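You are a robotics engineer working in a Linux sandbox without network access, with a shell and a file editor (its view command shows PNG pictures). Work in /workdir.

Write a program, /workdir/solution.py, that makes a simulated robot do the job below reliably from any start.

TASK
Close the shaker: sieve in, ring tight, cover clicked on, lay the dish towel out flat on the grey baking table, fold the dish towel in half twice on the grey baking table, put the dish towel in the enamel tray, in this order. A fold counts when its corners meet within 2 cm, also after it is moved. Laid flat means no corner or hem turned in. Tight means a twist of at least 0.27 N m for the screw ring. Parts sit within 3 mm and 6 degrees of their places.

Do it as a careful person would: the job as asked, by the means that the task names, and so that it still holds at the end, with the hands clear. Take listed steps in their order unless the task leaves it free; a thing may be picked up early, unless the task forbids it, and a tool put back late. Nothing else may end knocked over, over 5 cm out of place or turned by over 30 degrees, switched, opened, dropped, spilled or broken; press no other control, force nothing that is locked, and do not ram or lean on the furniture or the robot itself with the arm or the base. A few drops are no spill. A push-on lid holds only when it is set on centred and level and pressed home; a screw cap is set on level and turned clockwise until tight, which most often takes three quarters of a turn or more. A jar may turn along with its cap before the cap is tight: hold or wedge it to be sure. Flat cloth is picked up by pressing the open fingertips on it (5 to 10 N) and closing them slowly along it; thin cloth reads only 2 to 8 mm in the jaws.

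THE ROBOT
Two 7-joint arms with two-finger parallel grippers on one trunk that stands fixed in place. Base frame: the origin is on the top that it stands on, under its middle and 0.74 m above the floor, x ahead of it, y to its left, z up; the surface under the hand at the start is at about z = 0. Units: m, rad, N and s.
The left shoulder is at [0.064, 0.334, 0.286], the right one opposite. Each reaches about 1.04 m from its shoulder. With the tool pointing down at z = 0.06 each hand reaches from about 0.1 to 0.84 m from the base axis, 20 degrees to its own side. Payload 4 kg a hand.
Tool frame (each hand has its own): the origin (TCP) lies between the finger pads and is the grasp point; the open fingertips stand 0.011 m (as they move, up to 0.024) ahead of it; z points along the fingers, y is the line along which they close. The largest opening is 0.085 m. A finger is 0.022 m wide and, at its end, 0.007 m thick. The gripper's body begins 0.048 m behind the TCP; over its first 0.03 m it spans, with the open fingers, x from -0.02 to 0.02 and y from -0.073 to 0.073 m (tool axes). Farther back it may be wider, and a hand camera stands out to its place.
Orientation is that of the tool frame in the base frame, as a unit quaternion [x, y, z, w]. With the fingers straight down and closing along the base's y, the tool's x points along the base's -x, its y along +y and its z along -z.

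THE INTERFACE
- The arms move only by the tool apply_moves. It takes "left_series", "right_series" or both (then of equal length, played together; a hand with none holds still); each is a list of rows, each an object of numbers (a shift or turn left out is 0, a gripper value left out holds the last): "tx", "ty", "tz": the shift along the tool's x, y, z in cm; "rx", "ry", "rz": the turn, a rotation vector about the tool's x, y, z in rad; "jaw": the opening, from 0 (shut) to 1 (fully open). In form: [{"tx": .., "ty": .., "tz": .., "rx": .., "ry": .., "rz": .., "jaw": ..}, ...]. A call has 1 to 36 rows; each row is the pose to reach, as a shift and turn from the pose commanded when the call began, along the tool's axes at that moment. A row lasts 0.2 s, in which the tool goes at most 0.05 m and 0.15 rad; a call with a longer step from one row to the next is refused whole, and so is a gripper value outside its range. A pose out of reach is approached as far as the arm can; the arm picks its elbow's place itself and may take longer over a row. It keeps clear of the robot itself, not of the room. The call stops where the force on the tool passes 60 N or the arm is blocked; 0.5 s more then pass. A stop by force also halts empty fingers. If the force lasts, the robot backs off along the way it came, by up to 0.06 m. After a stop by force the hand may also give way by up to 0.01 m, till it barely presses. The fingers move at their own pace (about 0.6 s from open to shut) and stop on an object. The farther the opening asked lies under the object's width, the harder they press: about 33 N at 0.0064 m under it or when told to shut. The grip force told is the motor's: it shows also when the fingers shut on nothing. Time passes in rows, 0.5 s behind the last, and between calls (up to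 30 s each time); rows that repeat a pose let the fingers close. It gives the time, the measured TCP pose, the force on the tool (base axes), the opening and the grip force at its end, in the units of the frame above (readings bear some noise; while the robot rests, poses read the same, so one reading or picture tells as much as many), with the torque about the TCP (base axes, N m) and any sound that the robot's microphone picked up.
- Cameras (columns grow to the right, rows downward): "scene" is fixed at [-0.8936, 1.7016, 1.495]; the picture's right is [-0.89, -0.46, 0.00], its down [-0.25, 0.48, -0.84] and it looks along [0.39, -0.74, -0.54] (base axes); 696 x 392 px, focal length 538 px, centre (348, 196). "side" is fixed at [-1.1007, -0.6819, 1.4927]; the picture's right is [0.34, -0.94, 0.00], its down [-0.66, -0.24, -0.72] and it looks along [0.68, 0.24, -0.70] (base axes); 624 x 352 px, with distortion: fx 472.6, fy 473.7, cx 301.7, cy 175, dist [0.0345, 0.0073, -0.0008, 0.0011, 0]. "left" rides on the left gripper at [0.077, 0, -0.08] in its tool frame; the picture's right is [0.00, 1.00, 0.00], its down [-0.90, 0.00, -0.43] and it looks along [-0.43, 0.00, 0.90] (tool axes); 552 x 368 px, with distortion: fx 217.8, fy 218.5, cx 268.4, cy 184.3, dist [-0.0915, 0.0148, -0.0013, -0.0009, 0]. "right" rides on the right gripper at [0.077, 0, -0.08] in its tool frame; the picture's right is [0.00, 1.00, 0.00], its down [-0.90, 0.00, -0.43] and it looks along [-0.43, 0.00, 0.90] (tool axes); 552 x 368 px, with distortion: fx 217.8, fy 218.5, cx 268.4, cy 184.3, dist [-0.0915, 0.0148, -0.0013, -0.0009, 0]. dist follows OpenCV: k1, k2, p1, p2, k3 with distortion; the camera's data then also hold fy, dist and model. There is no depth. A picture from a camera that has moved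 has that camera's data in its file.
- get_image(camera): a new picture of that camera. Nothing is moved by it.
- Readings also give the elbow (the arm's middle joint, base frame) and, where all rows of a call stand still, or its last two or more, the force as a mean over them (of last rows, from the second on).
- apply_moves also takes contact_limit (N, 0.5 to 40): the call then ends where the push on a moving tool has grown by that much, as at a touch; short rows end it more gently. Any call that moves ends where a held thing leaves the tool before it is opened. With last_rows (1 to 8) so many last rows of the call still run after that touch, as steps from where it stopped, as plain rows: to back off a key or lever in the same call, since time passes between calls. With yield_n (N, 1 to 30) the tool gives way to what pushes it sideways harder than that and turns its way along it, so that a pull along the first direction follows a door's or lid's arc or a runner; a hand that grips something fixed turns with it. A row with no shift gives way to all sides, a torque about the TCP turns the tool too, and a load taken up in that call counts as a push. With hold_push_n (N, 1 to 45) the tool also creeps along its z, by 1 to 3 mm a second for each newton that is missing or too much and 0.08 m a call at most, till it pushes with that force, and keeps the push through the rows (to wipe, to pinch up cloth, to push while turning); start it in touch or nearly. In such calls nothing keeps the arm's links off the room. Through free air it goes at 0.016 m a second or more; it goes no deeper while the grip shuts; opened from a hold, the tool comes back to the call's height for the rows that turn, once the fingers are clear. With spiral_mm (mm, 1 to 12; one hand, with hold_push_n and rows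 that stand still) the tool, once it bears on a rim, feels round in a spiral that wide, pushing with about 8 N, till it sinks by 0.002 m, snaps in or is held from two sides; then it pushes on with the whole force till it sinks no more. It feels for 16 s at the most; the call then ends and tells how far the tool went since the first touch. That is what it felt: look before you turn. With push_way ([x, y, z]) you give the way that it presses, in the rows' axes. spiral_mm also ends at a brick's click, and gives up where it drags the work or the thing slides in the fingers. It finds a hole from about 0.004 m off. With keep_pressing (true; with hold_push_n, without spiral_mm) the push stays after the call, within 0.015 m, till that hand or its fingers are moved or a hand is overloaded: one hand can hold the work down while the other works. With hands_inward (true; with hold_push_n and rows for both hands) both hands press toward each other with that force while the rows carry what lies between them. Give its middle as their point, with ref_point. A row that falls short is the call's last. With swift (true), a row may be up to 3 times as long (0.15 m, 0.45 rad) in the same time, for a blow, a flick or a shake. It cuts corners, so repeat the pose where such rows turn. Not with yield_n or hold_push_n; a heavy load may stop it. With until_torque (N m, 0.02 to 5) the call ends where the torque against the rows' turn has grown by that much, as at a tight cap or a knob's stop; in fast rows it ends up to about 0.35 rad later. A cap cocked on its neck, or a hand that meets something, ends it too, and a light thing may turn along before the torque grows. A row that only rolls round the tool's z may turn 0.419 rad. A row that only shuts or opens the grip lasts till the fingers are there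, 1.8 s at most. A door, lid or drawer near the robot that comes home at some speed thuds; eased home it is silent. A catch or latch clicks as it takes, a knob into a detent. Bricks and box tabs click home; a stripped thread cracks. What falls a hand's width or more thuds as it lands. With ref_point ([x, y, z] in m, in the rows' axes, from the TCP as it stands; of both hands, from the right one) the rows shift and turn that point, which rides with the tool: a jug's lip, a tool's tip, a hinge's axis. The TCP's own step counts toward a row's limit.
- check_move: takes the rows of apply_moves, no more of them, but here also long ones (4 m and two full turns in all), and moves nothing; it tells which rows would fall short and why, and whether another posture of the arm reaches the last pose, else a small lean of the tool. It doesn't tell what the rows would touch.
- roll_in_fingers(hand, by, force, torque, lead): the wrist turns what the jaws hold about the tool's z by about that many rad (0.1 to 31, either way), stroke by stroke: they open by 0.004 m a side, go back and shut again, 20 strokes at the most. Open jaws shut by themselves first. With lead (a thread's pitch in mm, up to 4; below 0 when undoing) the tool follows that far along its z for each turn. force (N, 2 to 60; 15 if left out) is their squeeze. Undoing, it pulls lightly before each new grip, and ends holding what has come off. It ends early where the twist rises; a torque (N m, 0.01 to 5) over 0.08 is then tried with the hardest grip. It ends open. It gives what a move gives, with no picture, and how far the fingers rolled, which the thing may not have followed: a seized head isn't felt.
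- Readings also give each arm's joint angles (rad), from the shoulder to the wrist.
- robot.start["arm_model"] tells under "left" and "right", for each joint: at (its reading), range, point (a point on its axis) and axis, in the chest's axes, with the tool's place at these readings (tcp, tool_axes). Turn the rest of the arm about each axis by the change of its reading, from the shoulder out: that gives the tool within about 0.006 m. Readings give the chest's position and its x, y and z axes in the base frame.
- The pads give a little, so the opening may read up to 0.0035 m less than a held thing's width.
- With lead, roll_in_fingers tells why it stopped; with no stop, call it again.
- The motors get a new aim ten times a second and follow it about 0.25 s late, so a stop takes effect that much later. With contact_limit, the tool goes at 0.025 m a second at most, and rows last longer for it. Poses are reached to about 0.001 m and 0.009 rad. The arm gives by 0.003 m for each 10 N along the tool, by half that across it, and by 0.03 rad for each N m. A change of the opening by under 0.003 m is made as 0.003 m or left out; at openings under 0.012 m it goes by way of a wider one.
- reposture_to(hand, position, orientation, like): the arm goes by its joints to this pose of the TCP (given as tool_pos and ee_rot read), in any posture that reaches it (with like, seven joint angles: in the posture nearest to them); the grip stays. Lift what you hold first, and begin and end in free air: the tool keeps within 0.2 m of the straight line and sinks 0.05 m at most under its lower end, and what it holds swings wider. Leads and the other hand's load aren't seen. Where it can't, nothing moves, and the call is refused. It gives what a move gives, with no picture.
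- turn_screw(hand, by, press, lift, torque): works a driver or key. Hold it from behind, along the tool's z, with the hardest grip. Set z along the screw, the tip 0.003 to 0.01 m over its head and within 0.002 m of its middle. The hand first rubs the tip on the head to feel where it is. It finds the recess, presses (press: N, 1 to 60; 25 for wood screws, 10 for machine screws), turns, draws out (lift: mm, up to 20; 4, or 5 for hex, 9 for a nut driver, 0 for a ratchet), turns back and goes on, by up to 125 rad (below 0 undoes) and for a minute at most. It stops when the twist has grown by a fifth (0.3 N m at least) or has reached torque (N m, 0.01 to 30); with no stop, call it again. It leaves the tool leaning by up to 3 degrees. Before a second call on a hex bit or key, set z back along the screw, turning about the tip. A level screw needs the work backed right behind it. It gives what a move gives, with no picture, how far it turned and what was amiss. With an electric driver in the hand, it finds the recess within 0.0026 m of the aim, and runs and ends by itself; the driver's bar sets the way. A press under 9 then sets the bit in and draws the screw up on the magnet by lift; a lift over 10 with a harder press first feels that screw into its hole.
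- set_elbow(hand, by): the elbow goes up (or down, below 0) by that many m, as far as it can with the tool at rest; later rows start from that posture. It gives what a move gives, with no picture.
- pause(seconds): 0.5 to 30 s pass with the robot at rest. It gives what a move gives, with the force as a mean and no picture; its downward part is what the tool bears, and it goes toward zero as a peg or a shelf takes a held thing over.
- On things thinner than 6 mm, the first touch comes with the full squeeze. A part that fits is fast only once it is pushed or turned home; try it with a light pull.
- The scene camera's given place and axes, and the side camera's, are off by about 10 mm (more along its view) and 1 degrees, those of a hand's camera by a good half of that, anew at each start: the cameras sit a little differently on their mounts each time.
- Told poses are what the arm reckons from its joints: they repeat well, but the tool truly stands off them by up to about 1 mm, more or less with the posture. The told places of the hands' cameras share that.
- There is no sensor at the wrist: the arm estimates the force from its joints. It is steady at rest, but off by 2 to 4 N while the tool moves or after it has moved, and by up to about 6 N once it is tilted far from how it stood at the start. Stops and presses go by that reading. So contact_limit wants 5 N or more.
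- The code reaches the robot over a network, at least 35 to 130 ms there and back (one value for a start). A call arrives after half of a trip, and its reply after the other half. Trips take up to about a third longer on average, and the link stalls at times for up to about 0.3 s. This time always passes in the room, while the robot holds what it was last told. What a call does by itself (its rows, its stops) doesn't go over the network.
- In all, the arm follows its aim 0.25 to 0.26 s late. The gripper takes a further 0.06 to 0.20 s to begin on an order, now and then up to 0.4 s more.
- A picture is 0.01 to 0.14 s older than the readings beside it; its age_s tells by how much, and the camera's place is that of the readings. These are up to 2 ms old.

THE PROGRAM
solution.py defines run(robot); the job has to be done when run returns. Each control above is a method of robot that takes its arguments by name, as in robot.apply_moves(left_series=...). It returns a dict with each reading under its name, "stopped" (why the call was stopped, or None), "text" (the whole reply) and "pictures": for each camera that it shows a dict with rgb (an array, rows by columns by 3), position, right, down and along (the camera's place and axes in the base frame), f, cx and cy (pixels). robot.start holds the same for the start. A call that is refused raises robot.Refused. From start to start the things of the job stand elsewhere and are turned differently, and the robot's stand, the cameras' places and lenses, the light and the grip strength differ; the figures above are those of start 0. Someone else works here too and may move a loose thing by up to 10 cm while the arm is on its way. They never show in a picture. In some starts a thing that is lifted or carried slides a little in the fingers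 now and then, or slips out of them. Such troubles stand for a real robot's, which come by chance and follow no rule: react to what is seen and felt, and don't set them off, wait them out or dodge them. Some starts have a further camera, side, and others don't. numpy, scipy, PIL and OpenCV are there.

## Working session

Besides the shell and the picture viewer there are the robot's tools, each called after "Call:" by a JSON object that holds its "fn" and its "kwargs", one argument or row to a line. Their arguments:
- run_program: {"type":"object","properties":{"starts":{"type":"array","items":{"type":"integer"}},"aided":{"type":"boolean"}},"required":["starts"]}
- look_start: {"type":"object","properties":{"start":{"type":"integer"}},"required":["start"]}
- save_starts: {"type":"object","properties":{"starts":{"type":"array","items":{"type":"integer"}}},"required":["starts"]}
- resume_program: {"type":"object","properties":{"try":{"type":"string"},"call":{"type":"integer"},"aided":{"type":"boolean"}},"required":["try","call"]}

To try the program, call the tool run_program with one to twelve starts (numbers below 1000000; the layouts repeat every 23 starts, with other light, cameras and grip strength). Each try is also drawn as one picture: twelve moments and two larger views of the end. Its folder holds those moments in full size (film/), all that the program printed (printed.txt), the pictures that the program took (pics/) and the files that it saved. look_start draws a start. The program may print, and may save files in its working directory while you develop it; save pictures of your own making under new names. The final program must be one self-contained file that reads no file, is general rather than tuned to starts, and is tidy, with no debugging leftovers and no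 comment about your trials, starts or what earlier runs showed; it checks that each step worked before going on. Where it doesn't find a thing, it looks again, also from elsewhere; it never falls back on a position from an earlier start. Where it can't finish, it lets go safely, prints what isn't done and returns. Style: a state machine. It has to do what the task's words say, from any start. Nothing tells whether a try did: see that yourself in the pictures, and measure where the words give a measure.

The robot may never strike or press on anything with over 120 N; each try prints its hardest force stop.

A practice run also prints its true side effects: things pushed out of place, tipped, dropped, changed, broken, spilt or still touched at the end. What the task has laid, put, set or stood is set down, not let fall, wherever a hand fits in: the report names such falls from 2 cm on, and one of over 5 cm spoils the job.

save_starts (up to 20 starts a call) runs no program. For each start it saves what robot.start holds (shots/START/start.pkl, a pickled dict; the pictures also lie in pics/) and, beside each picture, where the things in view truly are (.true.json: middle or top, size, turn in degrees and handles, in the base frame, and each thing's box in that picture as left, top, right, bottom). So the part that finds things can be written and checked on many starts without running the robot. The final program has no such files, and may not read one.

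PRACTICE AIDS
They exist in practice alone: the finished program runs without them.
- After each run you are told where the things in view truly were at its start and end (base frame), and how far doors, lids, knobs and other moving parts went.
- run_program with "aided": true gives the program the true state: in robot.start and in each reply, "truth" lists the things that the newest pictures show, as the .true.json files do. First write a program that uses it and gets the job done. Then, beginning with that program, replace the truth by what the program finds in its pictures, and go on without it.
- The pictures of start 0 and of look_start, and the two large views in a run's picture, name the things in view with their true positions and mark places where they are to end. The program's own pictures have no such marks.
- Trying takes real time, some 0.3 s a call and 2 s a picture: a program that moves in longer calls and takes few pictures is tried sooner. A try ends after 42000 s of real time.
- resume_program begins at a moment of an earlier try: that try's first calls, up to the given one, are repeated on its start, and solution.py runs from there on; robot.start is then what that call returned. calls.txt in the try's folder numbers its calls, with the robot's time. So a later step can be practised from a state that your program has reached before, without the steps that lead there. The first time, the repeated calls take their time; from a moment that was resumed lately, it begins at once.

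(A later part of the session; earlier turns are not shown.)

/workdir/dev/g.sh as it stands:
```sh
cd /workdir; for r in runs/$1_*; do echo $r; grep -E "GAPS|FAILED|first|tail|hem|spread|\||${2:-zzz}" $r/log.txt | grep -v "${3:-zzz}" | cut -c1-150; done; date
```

```bash
cd /workdir; sh dev/g.sh 064 "STATE|RECT|TRAY|INSIDE|RAISED|w0.00[1-9]"
```

```text
runs/064_start6
GAPS survey (300 -250 2) (317 239 1) (659 228 4) (638 -261 21) 01:489 32:489 03:338 12:342 02:597 13:594 1.0
RECT [[642, -264], [664, 229], [323, 235], [306, -250]] sides [493, 341, 485, 336] bulge 5 skew 6 blunt [2, 6, 0, 1]
GAPS wipe 0.028 4 (300 -250 2) (317 239 1) (659 228 4) (639 -262 19) 01:489 32:490 03:339 12:342 02:597 13:595 1.0
GAPS wipe 0.028 4 (300 -250 2) (317 239 1) (659 228 4) (643 -264 11) 01:489 32:492 03:343 12:342 02:597 13:599 1.0
GAPS wipe 0.028 4 (300 -250 2) (317 239 1) (659 228 4) (640 -264 13) 01:489 32:492 03:340 12:342 02:597 13:597 1.0
GAPS wipe 0.018 4 (300 -250 2) (317 239 1) (659 228 4) (642 -265 9) 01:489 32:493 03:342 12:342 02:597 13:599 1.0
GAPS wipe 0.018 4 (300 -250 2) (317 239 1) (659 228 4) (644 -265 3) 01:489 32:493 03:344 12:342 02:597 13:600 1.0
GAPS wipe 0.018 4 (300 -250 2) (317 239 1) (659 228 4) (643 -266 3) 01:489 32:494 03:343 12:342 02:597 13:601 1.0
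GAPS wipe 0.008 4 (300 -250 2) (317 239 1) (659 228 4) (644 -266 4) 01:489 32:494 03:344 12:342 02:597 13:601 1.0
GAPS wipe 0.008 4 (300 -250 2) (317 239 1) (659 228 4) (645 -265 1) 01:489 32:493 03:345 12:342 02:597 13:601 1.0
GAPS wipe 0.008 4 (300 -250 2) (317 239 1) (659 228 4) (643 -265 1) 01:489 32:493 03:343 12:342 02:597 13:600 1.0
GAPS wiped (300 -250 2) (317 239 1) (659 228 4) (638 -262 18) 01:489 32:490 03:338 12:342 02:597 13:595 1.0
GAPS survey (300 -250 2) (317 239 1) (659 228 4) (639 -262 17) 01:489 32:490 03:339 12:342 02:597 13:595 1.0
RECT [[641, -262], [664, 228], [322, 235], [306, -250]] sides [491, 342, 485, 336] bulge 6 skew 7 blunt [0, 5, 1, 3]
GAPS survey (300 -250 2) (317 239 1) (659 228 4) (639 -262 17) 01:489 32:490 03:339 12:342 02:597 13:595 1.0
GAPS survey (300 -250 2) (317 239 1) (659 228 4) (639 -262 17) 01:489 32:490 03:339 12:342 02:597 13:595 1.0
RAISED [19, 6, 1, 2]
STATE first fold call 33 t 461.2
37 apply t=470.3(17) l [0.6365, -0.018, 0.027] F[-0.9, -2.1, 9.5] w0.0022 g41 r [0.339, -0.0081, 0.0261] F[2.3, 0.3, 9.3] w0.0022 g41
GAPS shut (302 -229 2) (321 218 1) (665 205 4) (642 -243 18) 01:447 32:448 03:340 12:344 02:565 13:562 0.92
40 apply t=474.3(26) l [0.6031, -0.1849, 0.2749] F[0.7, -2.9, 0.5] w0.0022 g41 r [0.3074, -0.1832, 0.2801] F[0.7, 0.8, -1.1] w0.0022 g41
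GAPS apex (276 -199 29) (281 -171 26) (620 -160 23) (604 -199 23) 01:28 32:42 03:328 12:339 02:346 13:324 0.07
43 apply t=478.0(30) l [0.6059, 0.1422, 0.0333] F[-1.8, 0.0, -1.1] w0.0022 g41 r [0.3057, 0.1445, 0.0319] F[2.9, -0.3, 1.2] w0.0022 g42
GAPS landed (278 -96 4) (280 -95 1) (623 -96 3) (616 -99 23) 01:3 32:21 03:338 12:343 02:345 13:336 0.51
STATE inspect half call 46 t 480.4
GAPS survey (278 -96 4) (280 -95 1) (623 -95 3) (615 -98 24) 01:3 32:22 03:337 12:343 02:345 13:335 0.52
RECT [[277, -99], [622, -101], [628, 142], [281, 145]] sides [345, 243, 347, 244] bulge 8 skew 5 blunt [9, 6, 0, 3]
STATE second fold call 50 t 484.6
54 apply t=496.8(31) l [0.4556, 0.1269, 0.0258] F[1.5, -1.9, 10.3] w0.0041 g29 r [0.4514, -0.0805, 0.0269] F[1.5, 1.7, 8.4] w0.0044 g25
GAPS shut (312 -96 4) (315 -95 1) (575 -106 1) (572 -101 26) 01:4 32:25 03:260 12:260 02:263 13:258 0.4
57 apply t=502.3(46) l [0.3135, 0.1772, 0.2005] F[0.3, -2.3, 0.1] w0.0041 g29 r [0.5187, 0.1961, 0.1985] F[1.9, -1.5, -0.5] w0.0044 g25
GAPS apex (536 199 36) (532 206 36) (533 208 34) (525 238 52) 01:8 32:35 03:43 12:2 02:9 13:36 0.06
60 apply t=505.6(34) l [0.3387, -0.0713, 0.0318] F[-2.6, -1.4, -0.8] w0.0041 g29 r [0.5446, -0.0496, 0.032] F[1.4, -0.7, -0.9] w0.0044 g26
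GAPS landed (550 92 2) (546 99 2) (546 106 4) (543 98 27) 01:8 32:24 03:26 12:7 02:14 13:25 0.24
STATE find tray call 63 t 508.5
TRAY [0.134, -0.656, 0.0] 20 0.7606
STATE inspect quarter call 65 t 512.6
GAPS survey (549 93 2) (545 100 2) (544 107 4) (543 100 24) 01:8 32:21 03:23 12:7 02:15 13:22 0.26
RECT [[322, -85], [562, -61], [550, 105], [306, 84]] sides [241, 166, 245, 169] bulge 5 skew 3 blunt [7, 5, 5, 1]
STATE put away call 68 t 518.0
71 apply t=525.8(26) r [0.3358, -0.0668, 0.0255] F[2.7, 0.7, 7.4] w0.0041 g41
GAPS shut (534 84 2) (530 91 2) (529 98 4) (521 87 26) 01:8 32:25 03:27 12:7 02:15 13:25 0.24
73 apply t=529.0(34) r [0.3823, -0.3524, 0.0423] F[0.4, 2.3, -1.7] w0.0037 g42
GAPS tow (480 -134 2) (473 -130 2) (469 -125 4) (468 -138 25) 01:8 32:24 03:26 12:6 02:14 13:24 0.25
76 apply t=531.1(19) r [0.2924, -0.485, 0.074] F[1.7, 0.3, -1.0] w0.0037 g42
GAPS tow (429 -301 2) (422 -296 2) (419 -289 4) (415 -301 24) 01:8 32:23 03:26 12:7 02:15 13:23 0.24
79 apply t=533.2(19) r [0.1969, -0.5821, 0.0748] F[1.6, 0.4, -1.9] w0.0037 g41
GAPS tow (378 -432 2) (374 -425 2) (371 -419 4) (364 -429 24) 01:8 32:23 03:26 12:7 02:14 13:24 0.23
82 apply t=535.4(21) r [0.1179, -0.6645, 0.0727] F[1.7, 1.4, 1.6] w0.0037 g42
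GAPS tow (289 -517 1) (284 -512 5) (277 -502 22) (278 -509 39) 01:8 32:18 03:40 12:20 02:28 13:34 0.23
85 apply t=537.7(24) r [0.0676, -0.7487, 0.04] F[1.8, 0.9, 0.3] w0.0037 g41
GAPS towed (244 -580 7) (241 -573 7) (225 -566 10) (225 -576 25) 01:7 32:18 03:26 12:17 02:23 13:24 0.25
STATE inspect tray call 88 t 540.5
GAPS survey (245 -580 7) (241 -573 7) (225 -566 10) (225 -576 25) 01:8 32:18 03:27 12:17 02:24 13:24 0.26
TRAY [0.134, -0.656, 0.0] 20 0.6771
RECT [[43, -787], [278, -735], [240, -563], [0, -637]] sides [241, 176, 252, 156] bulge 7 skew 4 blunt [18, 8, 14, 0]
INSIDE -0.0035 True
TRAY [0.134, -0.656, 0.0] 20 0.6771
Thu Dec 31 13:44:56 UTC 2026
```

```bash
cd /workdir/runs/064_start6; ls *tow*.png p09*.png; python3 - <<'E'
import cv2,numpy as np,glob
def L(f): return np.clip(cv2.resize(cv2.imread(f),None,fx=0.8,fy=0.8)*1.4,0,255).astype(np.uint8)
fs=sorted(glob.glob('*rtow*.png'))+['p090r.png']
ims=[L(f) for f in fs]
big=cv2.imread('p090r.png')[20:250,190:440]; big=np.clip(cv2.resize(big,None,fx=2.6,fy=2.6,interpolation=cv2.INTER_CUBIC)*1.4,0,255).astype(np.uint8)
top=np.vstack([np.hstack(ims[:3]),np.hstack(ims[3:6])])
s=cv2.imread(sorted(glob.glob('*stow*.png'))[-1]); 
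bot=np.zeros((big.shape[0],top.shape[1],3),np.uint8); bot[:,:big.shape[1]]=big; w=top.shape[1]-big.shape[1]; bot[:s.shape[0],big.shape[1]:]=s[:,:w] if s.shape[1]>=w else 0
cv2.imwrite('/tmp/m.png',np.vstack([top,bot]))
E
```

```text
p074rtow.png
p075stow.png
p077rtow.png
p078stow.png
p080rtow.png
p081stow.png
p083rtow.png
p084stow.png
p086rtowed.png
p090map.png
p090r.png
```

View /tmp/m.png

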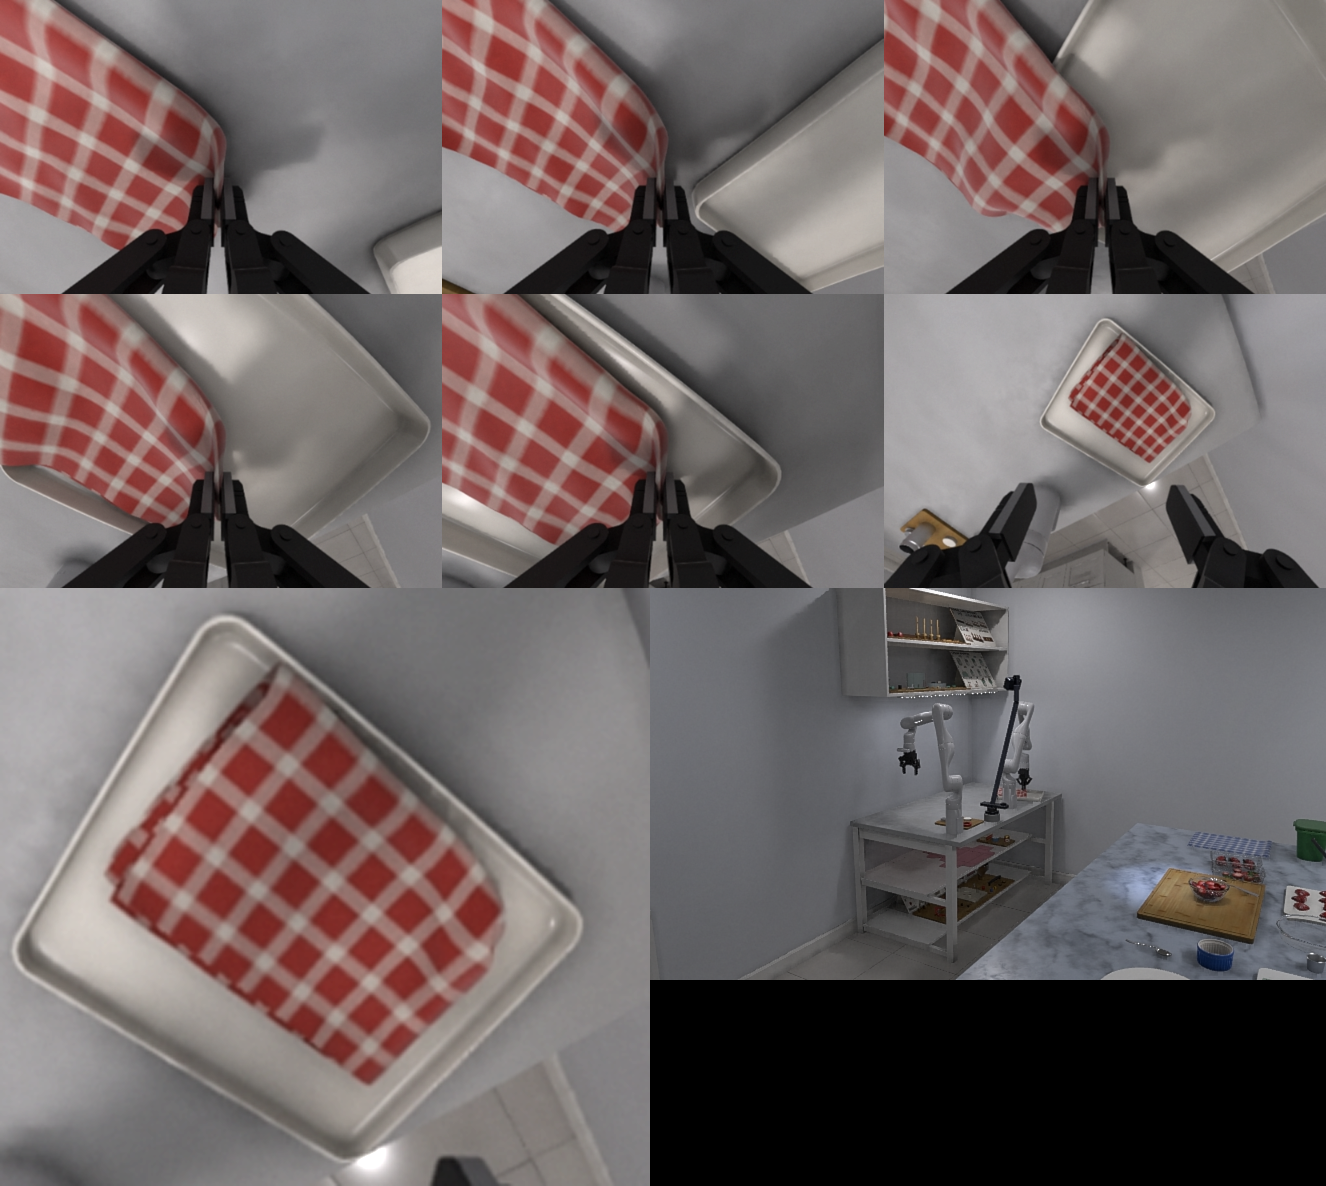

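```bash
cd /workdir && ls && ls src dev && wc -l src/*.py && cat src/f_towel.py
```

```text
dev
pics
runs
shots
solution.py
src
start0
v
dev:
build.py
dry.py
e_sight_air.py
f_towel_air.py
f_towel_v1.py
fold_head.py
fold_tail.py
g.sh
geo.py
hooks.py
l.sh
last.sh
lib0.py
lib1.py
lib2.py
mont.py
off.py
state_3.pkl
state_6.pkl
sum.sh
t.py
t1.py
t_const.py
t_parts.py
t_parts2.py
t_plan.py
t_tips.py
top.py
x.sh

src:
a_base.py
b_view.py
c_parts.py
d_shaker.py
e_sight.py
f_towel.py
z_main.py
  279 src/a_base.py
  160 src/b_view.py
  193 src/c_parts.py
  419 src/d_shaker.py
  185 src/e_sight.py
  428 src/f_towel.py
  170 src/z_main.py
 1834 total


# ---------------------------------------------------------------- handling the towel

THINNEST = 0.0013               # jaws that read less have only nipped the hem


def touching(point, axes, width, clearance, out):
    """Where the TCP stands when the pads are just over a point near an edge of the cloth; `out` leads off the cloth.

    A pitched hand touches with one corner of each pad, which has to be on the cloth as well as the pad's middle.
    """
    raised = axes[:, 0] * np.clip(0.11 * axes[2, 0], -0.011, 0.011)
    share = np.clip(0.5 - 0.7 * unit(raised) @ out, 0, 1)
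    return at_height(point, clearance) - axes[:, 2] * tip_ahead(width) + raised * (share, share, 1)


def holding(point, axes, width=None):
    """The pose in which the shut fingertips are at a point."""
    return to(point - axes[:, 2] * tip_ahead(0), axes, width)


def leaning(way, angle):
    """The turn that leans a hand's wrist toward a level direction."""
    return turned(np.cross(Z, way) * angle)


def trailing(depth, run):
    """Steps (along, up) that lay hanging cloth down such that its hem is drawn along from the first touch."""
    lying = np.array([length for length in (1e-4, 0.012, 0.03, 0.06, 0.1, 0.15, 0.2) if length < 0.7 * depth])
    pull, hanging = 0.4 * lying, depth - lying
    drawn = (run - depth) * 0.8 * np.minimum(0.3 + lying / 0.02, 1)
    return [*zip(drawn + lying + pull * np.arcsinh(hanging / pull), np.hypot(hanging, pull) - pull), (run, 0.013)]


def outward(corners):
    """The ways in which the corners of a polygon point."""
    sides = unit(np.roll(corners, -1, axis=0) - corners)
    return unit(np.roll(sides, 1, axis=0) - sides)


def off_wall(position):
    """The nearest place in which a hand can turn freely."""
    return np.minimum(position, (0.6, 1, 1))


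def yaw_of(axes):
    return heading(axes[:, 1]) - PI / 2


def wrist_roll(hand, position, yaw):
    """About how far the last joint of a hand that points down is from the middle of its range."""
    return wrapped(yaw - PI - heading(position - SHOULDER[hand]))


def pinch_axes(hand, point, way, turn=0.0):
    """A hand's axes for a pinch that closes along `way` as nearly as reach allows and can then make that turn."""
    offset, pitch = np.mgrid[-1.5:1.51:0.05, -0.6:0.61:0.025].reshape(2, -1)
    easy = heading(point - SHOULDER[hand]) + PI + 0.4 * SIDE[hand] - turn / 2
    yaw = easy + wrapped(heading(way) + PI / 2 + offset - easy, PI)
    wrist = norm((point - SHOULDER[hand])[:2] + 0.31 * (np.sin(pitch) * [np.cos(yaw), np.sin(yaw)]).T)
    centres, radii = hand_spheres(-Z * tip_ahead(0), np.eye(3), 0.04)
    wallward = -np.c_[np.cos(yaw) * np.cos(pitch), np.sin(yaw), np.cos(yaw) * np.sin(pitch)]
    body = point[0] + (wallward @ centres.T + radii - 0.07 * centres[:, 2])[:, -10:].max(axis=1)
    trouble = np.abs(wrist - np.clip(wrist, 0.275, 0.7)) + np.maximum(body + 0.016 - WALL_X, 0)
    best = np.argmin(offset ** 2 + pitch ** 2 + 100 * trouble)
    return down(yaw[best], pitch[best])


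class Towel:
    """What all work on the towel shares: looking at it, pinching it up and letting it go."""

    MIDDLE = vec(0.48, 0, 0)    # of the free part of the table in front of both arms
    SURVEY = {h: to((0.49, 0.18 * SIDE[h], 0.28), inward(h, 0), OPEN) for h in HANDS}
    ASIDE = {h: to((0.47, 0.45 * SIDE[h], 0.25), inward(h, 0.6), OPEN) for h in HANDS}

    def __init__(self, arms, eyes, board, red_things):
        self.arms, self.eyes, self.board = arms, eyes, board
        self.red_things = red_things    # outlines of what must not be taken for the towel

    def take_posture(self):
        self.arms.go({h: to(at_height(self.arms.place(h), 0.28), width=OPEN) for h in HANDS})
        for hand in HANDS[::-1]:
            self.arms.reposture(hand, *self.SURVEY[hand][:2])

    def approach(self, key):
        """Move empty hands through free air; each wrist turns away from the wall, and the way that it can go."""
        arms, keys = self.arms, [{}, {}, {}]
        for hand, (goal, axes, width) in key.items():
            start, now = arms.place(hand), arms.axes(hand)
            turn = (wrist_roll(hand, goal, yaw_of(axes)) - wrist_roll(hand, start, yaw_of(now))
                    + heading(goal - SHOULDER[hand]) - heading(start - SHOULDER[hand]))
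            if start[0] > 0.6:
                keys[0][hand] = to(off_wall(start))
            if abs(turn) > 2.8:
                keys[1][hand] = to(off_wall(at_height((start + goal) / 2, max(start[2], goal[2]))),
                                   down(yaw_of(now) + turn / 2), width)
            keys[2][hand] = to(off_wall(goal), axes, width)
        for part in keys + [key] * any(goal[0] > 0.6 for goal, _, _ in key.values()):
            if part:
                arms.leave(part)

    def outline(self, *hands, centre=MIDDLE, reach=(0.25, 0.38), height=0.002):
        outline = Outline(Plan([self.eyes.look(h) for h in hands], centre, reach, self.red_things, height))
        draw(self.arms, outline)  # DEV
        return outline

    def survey(self, height=0.002):
        """Look down on the working area with both cameras; a flipped wrist or a drifted elbow is set right."""
        with contextlib.suppress(Failed):
            self.approach(self.SURVEY)
        for hand, (position, axes, _) in self.SURVEY.items():
            joints = self.arms.reading[hand + '_joint angles']
            if joints[5] < 0 or abs(joints[2]) > 1.1 or norm(self.arms.place(hand) - position) > 0.01:
                self.arms.reposture(hand, position, axes)
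        return self.outline(*HANDS, height=height)

    def find(self):
        """Points of the towel, wherever it lies."""
        stations = [('right', (0.36, -0.22, 0.24), down(1.1 * PI)), *[(h, *self.SURVEY[h][:2]) for h in HANDS],
                    ('right', (0.42, -0.6, 0.28), down(0.8 * PI, 0.1)), ('left', (0.38, 0.3, 0.28), down(PI))]
        for hand, position, axes in stations:
            points = red_patch(self.eyes.look_from(hand, vec(*position), axes), self.red_things)
            if points is not None:
                return points
        raise Failed('the towel was not found')

    def clear(self, tip):
        """Whether the fingers have room round a tip."""
        return self.board.beyond(tip.place)[0] > 0.04 and tip.place[0] < WALL_X - 0.03

    def holds(self, hand):
        return 0.0006 < self.arms.width(hand) < 0.02

    def check_hold(self, *hands):
        for hand in hands:
            if not self.holds(hand):
                raise Failed(f'the {hand} hand does not hold the towel')

    def pinch(self, spots, width, push=7, clearance=0.004, step=0.0):
        """Pinch the cloth up from the table; spots gives a point, the hand's axes and the way out for each hand.

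        Where the outer finger stands beside the cloth, the hand tilts so that it is lower by `step`.
        """
        arms, widths = self.arms, [width] * 2 + list(np.arange(width - 0.01, 0.012, -0.01)) + [0]

        def tilted(hand, opening):
            _, axes, out = spots[hand]
            return leaning(out, math.asin(step / (max(opening, 0.016) + 0.004))) @ axes

        goals = {h: touching(spots[h][0], tilted(h, width), width, clearance, spots[h][2]) for h in spots}
        self.approach({h: to(goals[h] + Z * 0.06, tilted(h, width), width) for h in spots})
        arms.leave({h: to(goals[h]) for h in spots})
        rows = {h + '_series': arms.series(h, [(goals[h] + (tilted(h, width) - tilted(h, w))[:, 2] * 0.02, tilted(h, w), w)
                                               for w in widths]) for h in spots}
        arms.call('apply_moves', **rows, hold_push_n=push)
        snap(self.eyes, 'shut', list(spots))  # DEV

    def release(self, *hands, width=0.04):
        """Open these hands where they are and lift them off the cloth."""
        self.arms.leave({**{h: to(width=width) for h in hands}, 'rows': 2})
        self.arms.leave({h: to(self.arms.place(h) + Z * 0.06) for h in hands})

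    def check_layers(self, hands, thinnest, thickest):
        """Let go again unless the jaws' openings show the right number of layers."""
        if not all(thinnest < self.arms.width(h) < thickest for h in hands):
            self.release(*hands, width=0.05)
            raise Failed('the fingers did not get the right layers')

    def let_go(self):
        """Lay down in the working area what the hands still hold, and open them."""
        arms, held = self.arms, [h for h in HANDS if self.holds(h)]
        arms.leave({h: to(at_height(arms.place(h), max(arms.place(h)[2], 0.09)), None, 0 if h in held else 0.04) for h in HANDS})
        goals = {h: vec(0.47, arms.place(h)[1], 0.04) for h in held}
        if len(held) == 1:
            self.approach({OTHER[held[0]]: self.ASIDE[OTHER[held[0]]]})
            goals[held[0]][1] = 0.28 * SIDE[held[0]]
        if held:
            arms.leave({h: to(goals[h] + Z * 0.05, down(yaw_of(arms.axes(h)))) for h in held})
            arms.leave({h: to(goals[h]) for h in held})
            self.release(*held)


class Spreading(Towel):
    """Untangles the towel and lays it out flat, with its long sides across in front of the robot."""

    NEAR, FAR = 0.28, 0.7       # between which the towel is laid

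    def pinch_tips(self, tips, turns, inset=0.009, width=0.038):
        """Pinch up tips of the towel, such that the hands can make these turns afterwards."""
        points = {h: tip.place - tip.out * inset for h, tip in tips.items()}
        self.pinch({h: (points[h], pinch_axes(h, points[h], tip.out, turns[h]), tip.out) for h, tip in tips.items()},
                   width, step=0.0012)
        self.arms.leave({h: to(self.arms.place(h) + Z * 0.025) for h in tips})

    def take(self, hand, tip):
        """Grip the towel at a tip, or farther in if the hand stays empty."""
        for inset, width in ((0.009, 0.038), (0.022, 0.07)):
            self.pinch_tips({hand: tip}, {hand: 0}, inset, width)
            if THINNEST < self.arms.width(hand) < 0.012:
                return
            self.release(hand)
        raise Failed('the towel could not be pinched up')

    def take_first(self):
        """Grip the towel by the tip that sticks out farthest; tells with which hand."""
        points = self.find()
        centre = np.median(points, axis=0)
        hand = 'left' if centre[1] > 0.05 else 'right'
        end = points[np.argmax(norm(points - centre) - 2 * np.maximum(0.2 - points[:, 0], 0))]
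        axes = pinch_axes(hand, end, np.cross(Z, end - SHOULDER[hand]))
        self.approach({hand: holding(at_height(end, 0.13), axes, OPEN), OTHER[hand]: self.ASIDE[OTHER[hand]]})
        outline = self.outline(hand, centre=end, reach=(0.2, 0.2))
        tips = [tip for tip in outline.tips() if norm(tip.place - end) < 0.07 and self.clear(tip)]
        if not tips:
            raise Failed('the towel shows no tip')
        tip = max(tips, key=lambda tip: norm(tip.place - centre) - 0.1 * tip.angle)
        say('first', hand, end, tip.place, tip.out, tip.angle)  # DEV
        self.take(hand, tip)
        return hand

    def drag(self, hand):
        """Let the towel hang from one hand and draw it out across the table; gives its outline."""
        arms, other = self.arms, OTHER[hand]

        def pose(y, z, pitch):
            return {hand: to((0.47, SIDE[hand] * y, z), inward(hand, pitch), 0)}

        self.approach({other: self.ASIDE[other]})
        arms.go({hand: to(off_wall(at_height(arms.place(hand), 0.15)))}, pose(0.05, 0.48, 1.1), pose(-0.2, 0.61, 1.42),
                pose(-0.28, 0.61, 1.42), soft=3)
        snap(self.eyes, 'hang', [other])  # DEV
        arms.go(pose(-0.17, 0.55, 1.35), pose(0.1, 0.29, 1.0), {**pose(0.34, 0.06, 0.6), other: self.SURVEY[other]},
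                pose(0.4, 0.04, 0.6), soft=3)
        self.check_hold(hand)
        return self.outline(other)

    def untangle(self, tips=()):
        """Hand over hand until two opposite corners are held, then lay the towel out by them."""
        arms, tip = self.arms, min(tips, key=lambda tip: tip.angle, default=None)
        if tip is None:
            hand = self.take_first()
        else:
            hand = 'left' if tip.place[1] > 0 else 'right'
            self.approach({OTHER[hand]: self.ASIDE[OTHER[hand]]})
            self.take(hand, tip)
        for least in (0.55, 0.44, 0.44, 0):
            tips, other = self.drag(hand).tips(), OTHER[hand]
            if not tips:
                raise Failed("the towel's tail is not in view")
            tail = max(tips, key=lambda tip: norm(tip.place - arms.place(hand)))
            length = norm((tail.place - arms.place(hand))[:2])
            say('tail', tail.place, tail.angle, 'length', length)  # DEV
            self.take(other, tail)
            if length > least:
                return self.lay_out({h: inward(h, 0) for h in HANDS}, 1, 0.28, 0.28)
            self.release(hand)
            hand = other

    def spread(self, ends, centre):
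        """Lift the towel by the ends of a long hem and lay it out with the other side up, which leaves these ends flat."""
        tips = dict(zip(HANDS, sorted(ends, key=lambda end: -end.place[1])))
        way = np.sign(np.cross(centre - tips['right'].place, tips['left'].place - tips['right'].place)[2])
        turns = {h: wrapped(heading(vec(-way, -SIDE[h])) - heading(tips[h].out)) for h in HANDS}
        say('spread', way, turns)  # DEV
        self.pinch_tips(tips, turns)
        self.check_layers(HANDS, THINNEST, 0.005)
        yaws = {h: yaw_of(self.arms.axes(h)) + turns[h] for h in HANDS}
        self.lay_out({h: down(yaws[h] + wrapped(-way * SIDE[h] * PI / 4 - yaws[h], PI)) for h in HANDS}, way, 0.26, 0.32)

    def lay_out(self, upright, way, widest, depth):
        """Let the towel hang between the hands, `depth` long, and lay it down along x, this way."""
        arms, start = self.arms, self.NEAR if way > 0 else self.FAR
        half = min(widest, norm((arms.place('left') - arms.place('right'))[:2]) / 2 - 0.01)

        def both(run, z, aside=0.0, width=0):
            x = start + way * run
            lean = leaning(-X, np.interp(x, (0.3, 0.6, 0.7), (-0.15, 0.2 + 0.4 * z, 0.35 + 1.1 * z)))
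            return {h: holding(vec(x, SIDE[h] * (half + aside), z), lean @ leaning(Y * SIDE[h], 0.5) @ upright[h], width)
                    for h in HANDS}

        arms.go({h: to(off_wall(at_height(arms.place(h), 0.1))) for h in HANDS}, both(0.2, 0.28), both(0.08, 0.37), both(0, 0.37), soft=3)
        self.check_hold(*HANDS)
        arms.go(both(0, 0.37, widest - half), step=0.003, contact_limit=6)
        half = np.subtract(*[arms.place(h) + arms.axes(h)[:, 2] * tip_ahead(0) for h in HANDS])[1] / 2 - 0.003
        snap(self.eyes, 'taut', ['left'])  # DEV
        run = depth + 0.04
        arms.go(both(0, depth + 0.015), *[both(*step) for step in trailing(depth, run)], soft=3)
        self.check_hold(*HANDS)
        snap(self.eyes, 'laid')  # DEV
        arms.go({**both(run, 0.016, 0, 0.03), 'rows': 2})
        arms.leave(both(run, 0.07, 0.02, None))

    def in_place(self, corners):
        """Whether the towel lies such that both hands can work on it."""
        return (unit(corners[1] - corners[0])[1] > 0.97 and abs(corners[:, 1].mean()) < 0.06
                and self.NEAR < corners[:, 0].min() and corners[:, 0].max() < self.FAR - 0.007)

    def raised(self, corners):
        """About how high the corners stand up: seen aslant, a tip seems to lie that far from where the edges meet."""
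        hems, heights = {'left': [1, 2], 'right': [0, 3]}, np.zeros(4)
        middles = {h: corners[hems[h]].mean(axis=0) for h in HANDS}
        self.approach({h: to(middles[h] + (0, 0.07 * SIDE[h], 0.15), inward(h, 0.65), 0) for h in HANDS})
        for hand in HANDS:
            outline = self.outline(hand, centre=middles[hand], reach=(0.22, 0.16))
            for i in hems[hand]:
                corner = outline.corner(corners[i], *unit(corners[[i - 1, i - 3]] - corners[i]), (0.05, 0.13))
                near = [tip for tip in outline.tips() if norm(tip.place - corner) < 0.045]
                heights[i] = abs(min(near, key=lambda tip: tip.angle).place - corner)[1] if near else 0.03
        say('RAISED', mm(heights))  # DEV
        return heights

    def wipe(self, corner, out, missing):
        """Wipe a corner outward, which opens it if it lies turned over on top, and press it down bit by bit."""
        hand = 'left' if corner[1] > 0 else 'right'
        axes, start = pinch_axes(hand, corner, out), 0.045 + 2 * missing

        def over(inset, clearance, rows=1):
            return {hand: to(touching(corner - out * inset, axes, 0, clearance, out), axes, 0), 'rows': rows}

        self.approach({hand: over(start, 0.05)[hand]})
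        self.arms.leave(over(start, 0.0045))
        for inset in (0.028, 0.018, 0.008):
            for key in (over(inset, 0.004, 2), over(inset, -0.001, 2), over(inset, 0.004)):
                self.arms.leave(key)
                gaps(self.arms, 'wipe %.3f %d' % (inset, len(peek(self.eyes, hand))))  # DEV
        self.arms.leave(over(0.008, 0.05))
        snap(self.eyes, 'wiped', [hand])  # DEV


class Folding(Towel):
    """Folds the towel by lifting it along a middle line and laying it down again, and draws it into the tray."""

    OVER_TRAY = [to(position, down(yaw * PI), OPEN)
                 for position, yaw in (((0.2, -0.63, 0.31), 0.8), ((0.36, -0.6, 0.33), 1), ((0.2, -0.74, 0.3), 0.6))]

    def grip_line(self, ends, axes, width, clearance, thickness):
        """Pinch the towel up across a line, at both its ends; ends gives the point on the edge for each hand."""
        outs = {h: unit(ends[h] - ends[OTHER[h]]) for h in HANDS}
        self.pinch({h: (ends[h] - outs[h] * 0.017, axes[h], outs[h]) for h in HANDS}, width, 10, clearance)
        self.check_layers(HANDS, *thickness)

    def fold(self, depth, end, turn, way, lean):
        """Lift the gripped line, turn it, and lay the towel down along `way` so that the line comes to `end`."""
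        arms, run = self.arms, depth + 0.085
        held = {h: (arms.place(h) + arms.axes(h)[:, 2] * tip_ahead(0), arms.axes(h)) for h in HANDS}
        middle, start = sum(point for point, _ in held.values()) / 2, end - way * run

        def both(place, z, share, turn=turn, width=0, back=0.0):
            spin, tilt = turned(Z * turn), leaning(way, lean * share)
            return {h: holding(at_height(place + spin @ (point - middle), z) + tilt[:, 2] * back, tilt @ spin @ axes, width)
                    for h, (point, axes) in held.items()}

        shares = np.linspace(0, 1, 2 + int(abs(turn) / 0.4))
        arms.go(both(middle, depth * 0.8, 0, 0),
                *[both(middle + (start - middle) * u, depth + 0.028, 0.3 * u, turn * u) for u in shares], soft=3)
        self.check_hold(*HANDS)
        snap(self.eyes, 'apex')  # DEV
        arms.go(*[both(start + way * along, up, max(0.3, along / run)) for along, up in trailing(depth, run)], soft=3)
        self.check_hold(*HANDS)
        snap(self.eyes, 'landed', ['right'])  # DEV
        arms.leave({**both(end, 0.013 + 0.006 * lean, 1, width=0.025), 'rows': 2})
        arms.leave(both(end + way * 0.01, 0.02, 0.6, width=None, back=0.06))

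    def first_fold(self, outline, corners):
        """The short hems come together; the crease ends up on the left."""
        ends = {'left': outline.middle(*corners[:2]), 'right': outline.middle(*corners[2:])}
        back, far = unit(ends['right'] - ends['left']), ends['left'][0]
        off_the_wall = {'left': np.interp(far, (0.65, 0.7), (0.25, 0.6)), 'right': np.interp(far, (0.65, 0.7), (0, 0.55))}
        self.grip_line(ends, {h: leaning(back, off_the_wall[h]) @ down(heading(back)) for h in HANDS}, 0.046, 0.003, (0.001, 0.006))
        self.fold(LONG / 2 - 0.012, vec(0.46, 0.13, 0), -heading(-back), Y, 0.6)

    def second_fold(self, outline, corners):
        """The long hems come together; the crease ends up on the right."""
        ends = dict(zip(HANDS, sorted((outline.middle(*corners[:2]), outline.middle(*corners[2:])), key=lambda end: -end[1])))
        yaw, way = heading(ends['left'] - ends['right']), unit(vec(0.1, -1, 0))
        self.grip_line(ends, dict.fromkeys(HANDS, down(yaw)), 0.069, 0.006, (0.0028, 0.009))
        self.fold(SHORT / 2 - 0.015, vec(0.44, -0.045, 0), wrapped(heading(way) - PI / 2 - yaw), way, 0.7)

    def find_tray(self):
        views = []
        for station in self.OVER_TRAY:
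            self.approach({**self.SURVEY, 'right': station})
            views.append(self.eyes.look('right'))
            try:
                return Tray(views)
            except Failed:
                pass
        raise Failed('the tray was not found')

    @staticmethod
    def tow_path(tip, back, tray):
        """The way for the towing fingers, from a curve for the point 0.2 m behind them that the towel turns about."""
        diagonal = tray.axes @ unit(vec(LONG, SHORT, 0))
        first, last = tip + back * 0.225, tray.centre + diagonal * 0.085
        knots = np.array([first, (0.44, -0.33, 0), last + diagonal * 0.16, last])
        curve = CubicHermiteSpline((0, 1), knots[::3], 3 * np.diff(knots, axis=0)[::2])
        shares = np.linspace(0.12, 1, 10)
        return curve(shares) + 0.2 * unit(curve(shares, 1)), unit(curve(shares, 1))

    def put_away(self, corners, tray):
        """Grip all layers at the corner where the creases meet, and tow the towel over the table into the tray."""
        arms, index = self.arms, np.argmin(corners @ (1, 1, 0))
        tip, out = corners[index], outward(corners)[index]
        axes = pinch_axes('right', tip, out, 0.3)
        self.pinch({'right': (tip - out * 0.0255, axes, out)}, 0.065, 8, 0.008, step=0.0048)
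        self.check_layers(('right',), 0.0028, 0.012)
        keys = [holding(at_height(tip - out * 0.01, 0.021), axes, 0)]
        for point, way in zip(*self.tow_path(tip, unit(corners[index - 2] - tip), tray)):
            aside = (point - SHOULDER['right']) * [1, 1, 0]
            lean = leaning(unit(aside), np.clip((0.29 - norm(aside)) / 0.3, 0, 0.5))
            height = np.interp(tray.beyond(point), (0.05, 0.14), (0.05, 0.022))
            keys.append(holding(at_height(point, height), lean @ turned(Z * (heading(way) - heading(out))) @ axes))
        for part in (keys[:3], keys[3:5], keys[5:7], keys[7:9]): arms.move('right', *part, soft=3); snap(self.eyes, 'tow', ['right', 'scene'])  # DEV
        keys = keys[9:]  # DEV
        arms.move('right', *keys, to(at_height(keys[-1][0], 0.04)), soft=3)
        self.check_hold('right')
        snap(self.eyes, 'towed', ['right'])  # DEV
        self.release('right', width=0.03)

    def lies_in(self, tray):
        """Whether all of the towel lies inside the tray's rim."""
        self.approach({'right': self.OVER_TRAY[0]})
        view = self.eyes.look('right')
        outline = Outline(Plan([view], tray.centre, (0.26, 0.26), height=0.012))
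        draw(self.arms, outline)  # DEV
        say('INSIDE', Tray([view]).beyond(outline.points).max(), outline.rectangle(LONG / 2, SHORT / 2, 0.03) is not None)  # DEV
        return Tray([view]).beyond(outline.points).max() < 0.005
```

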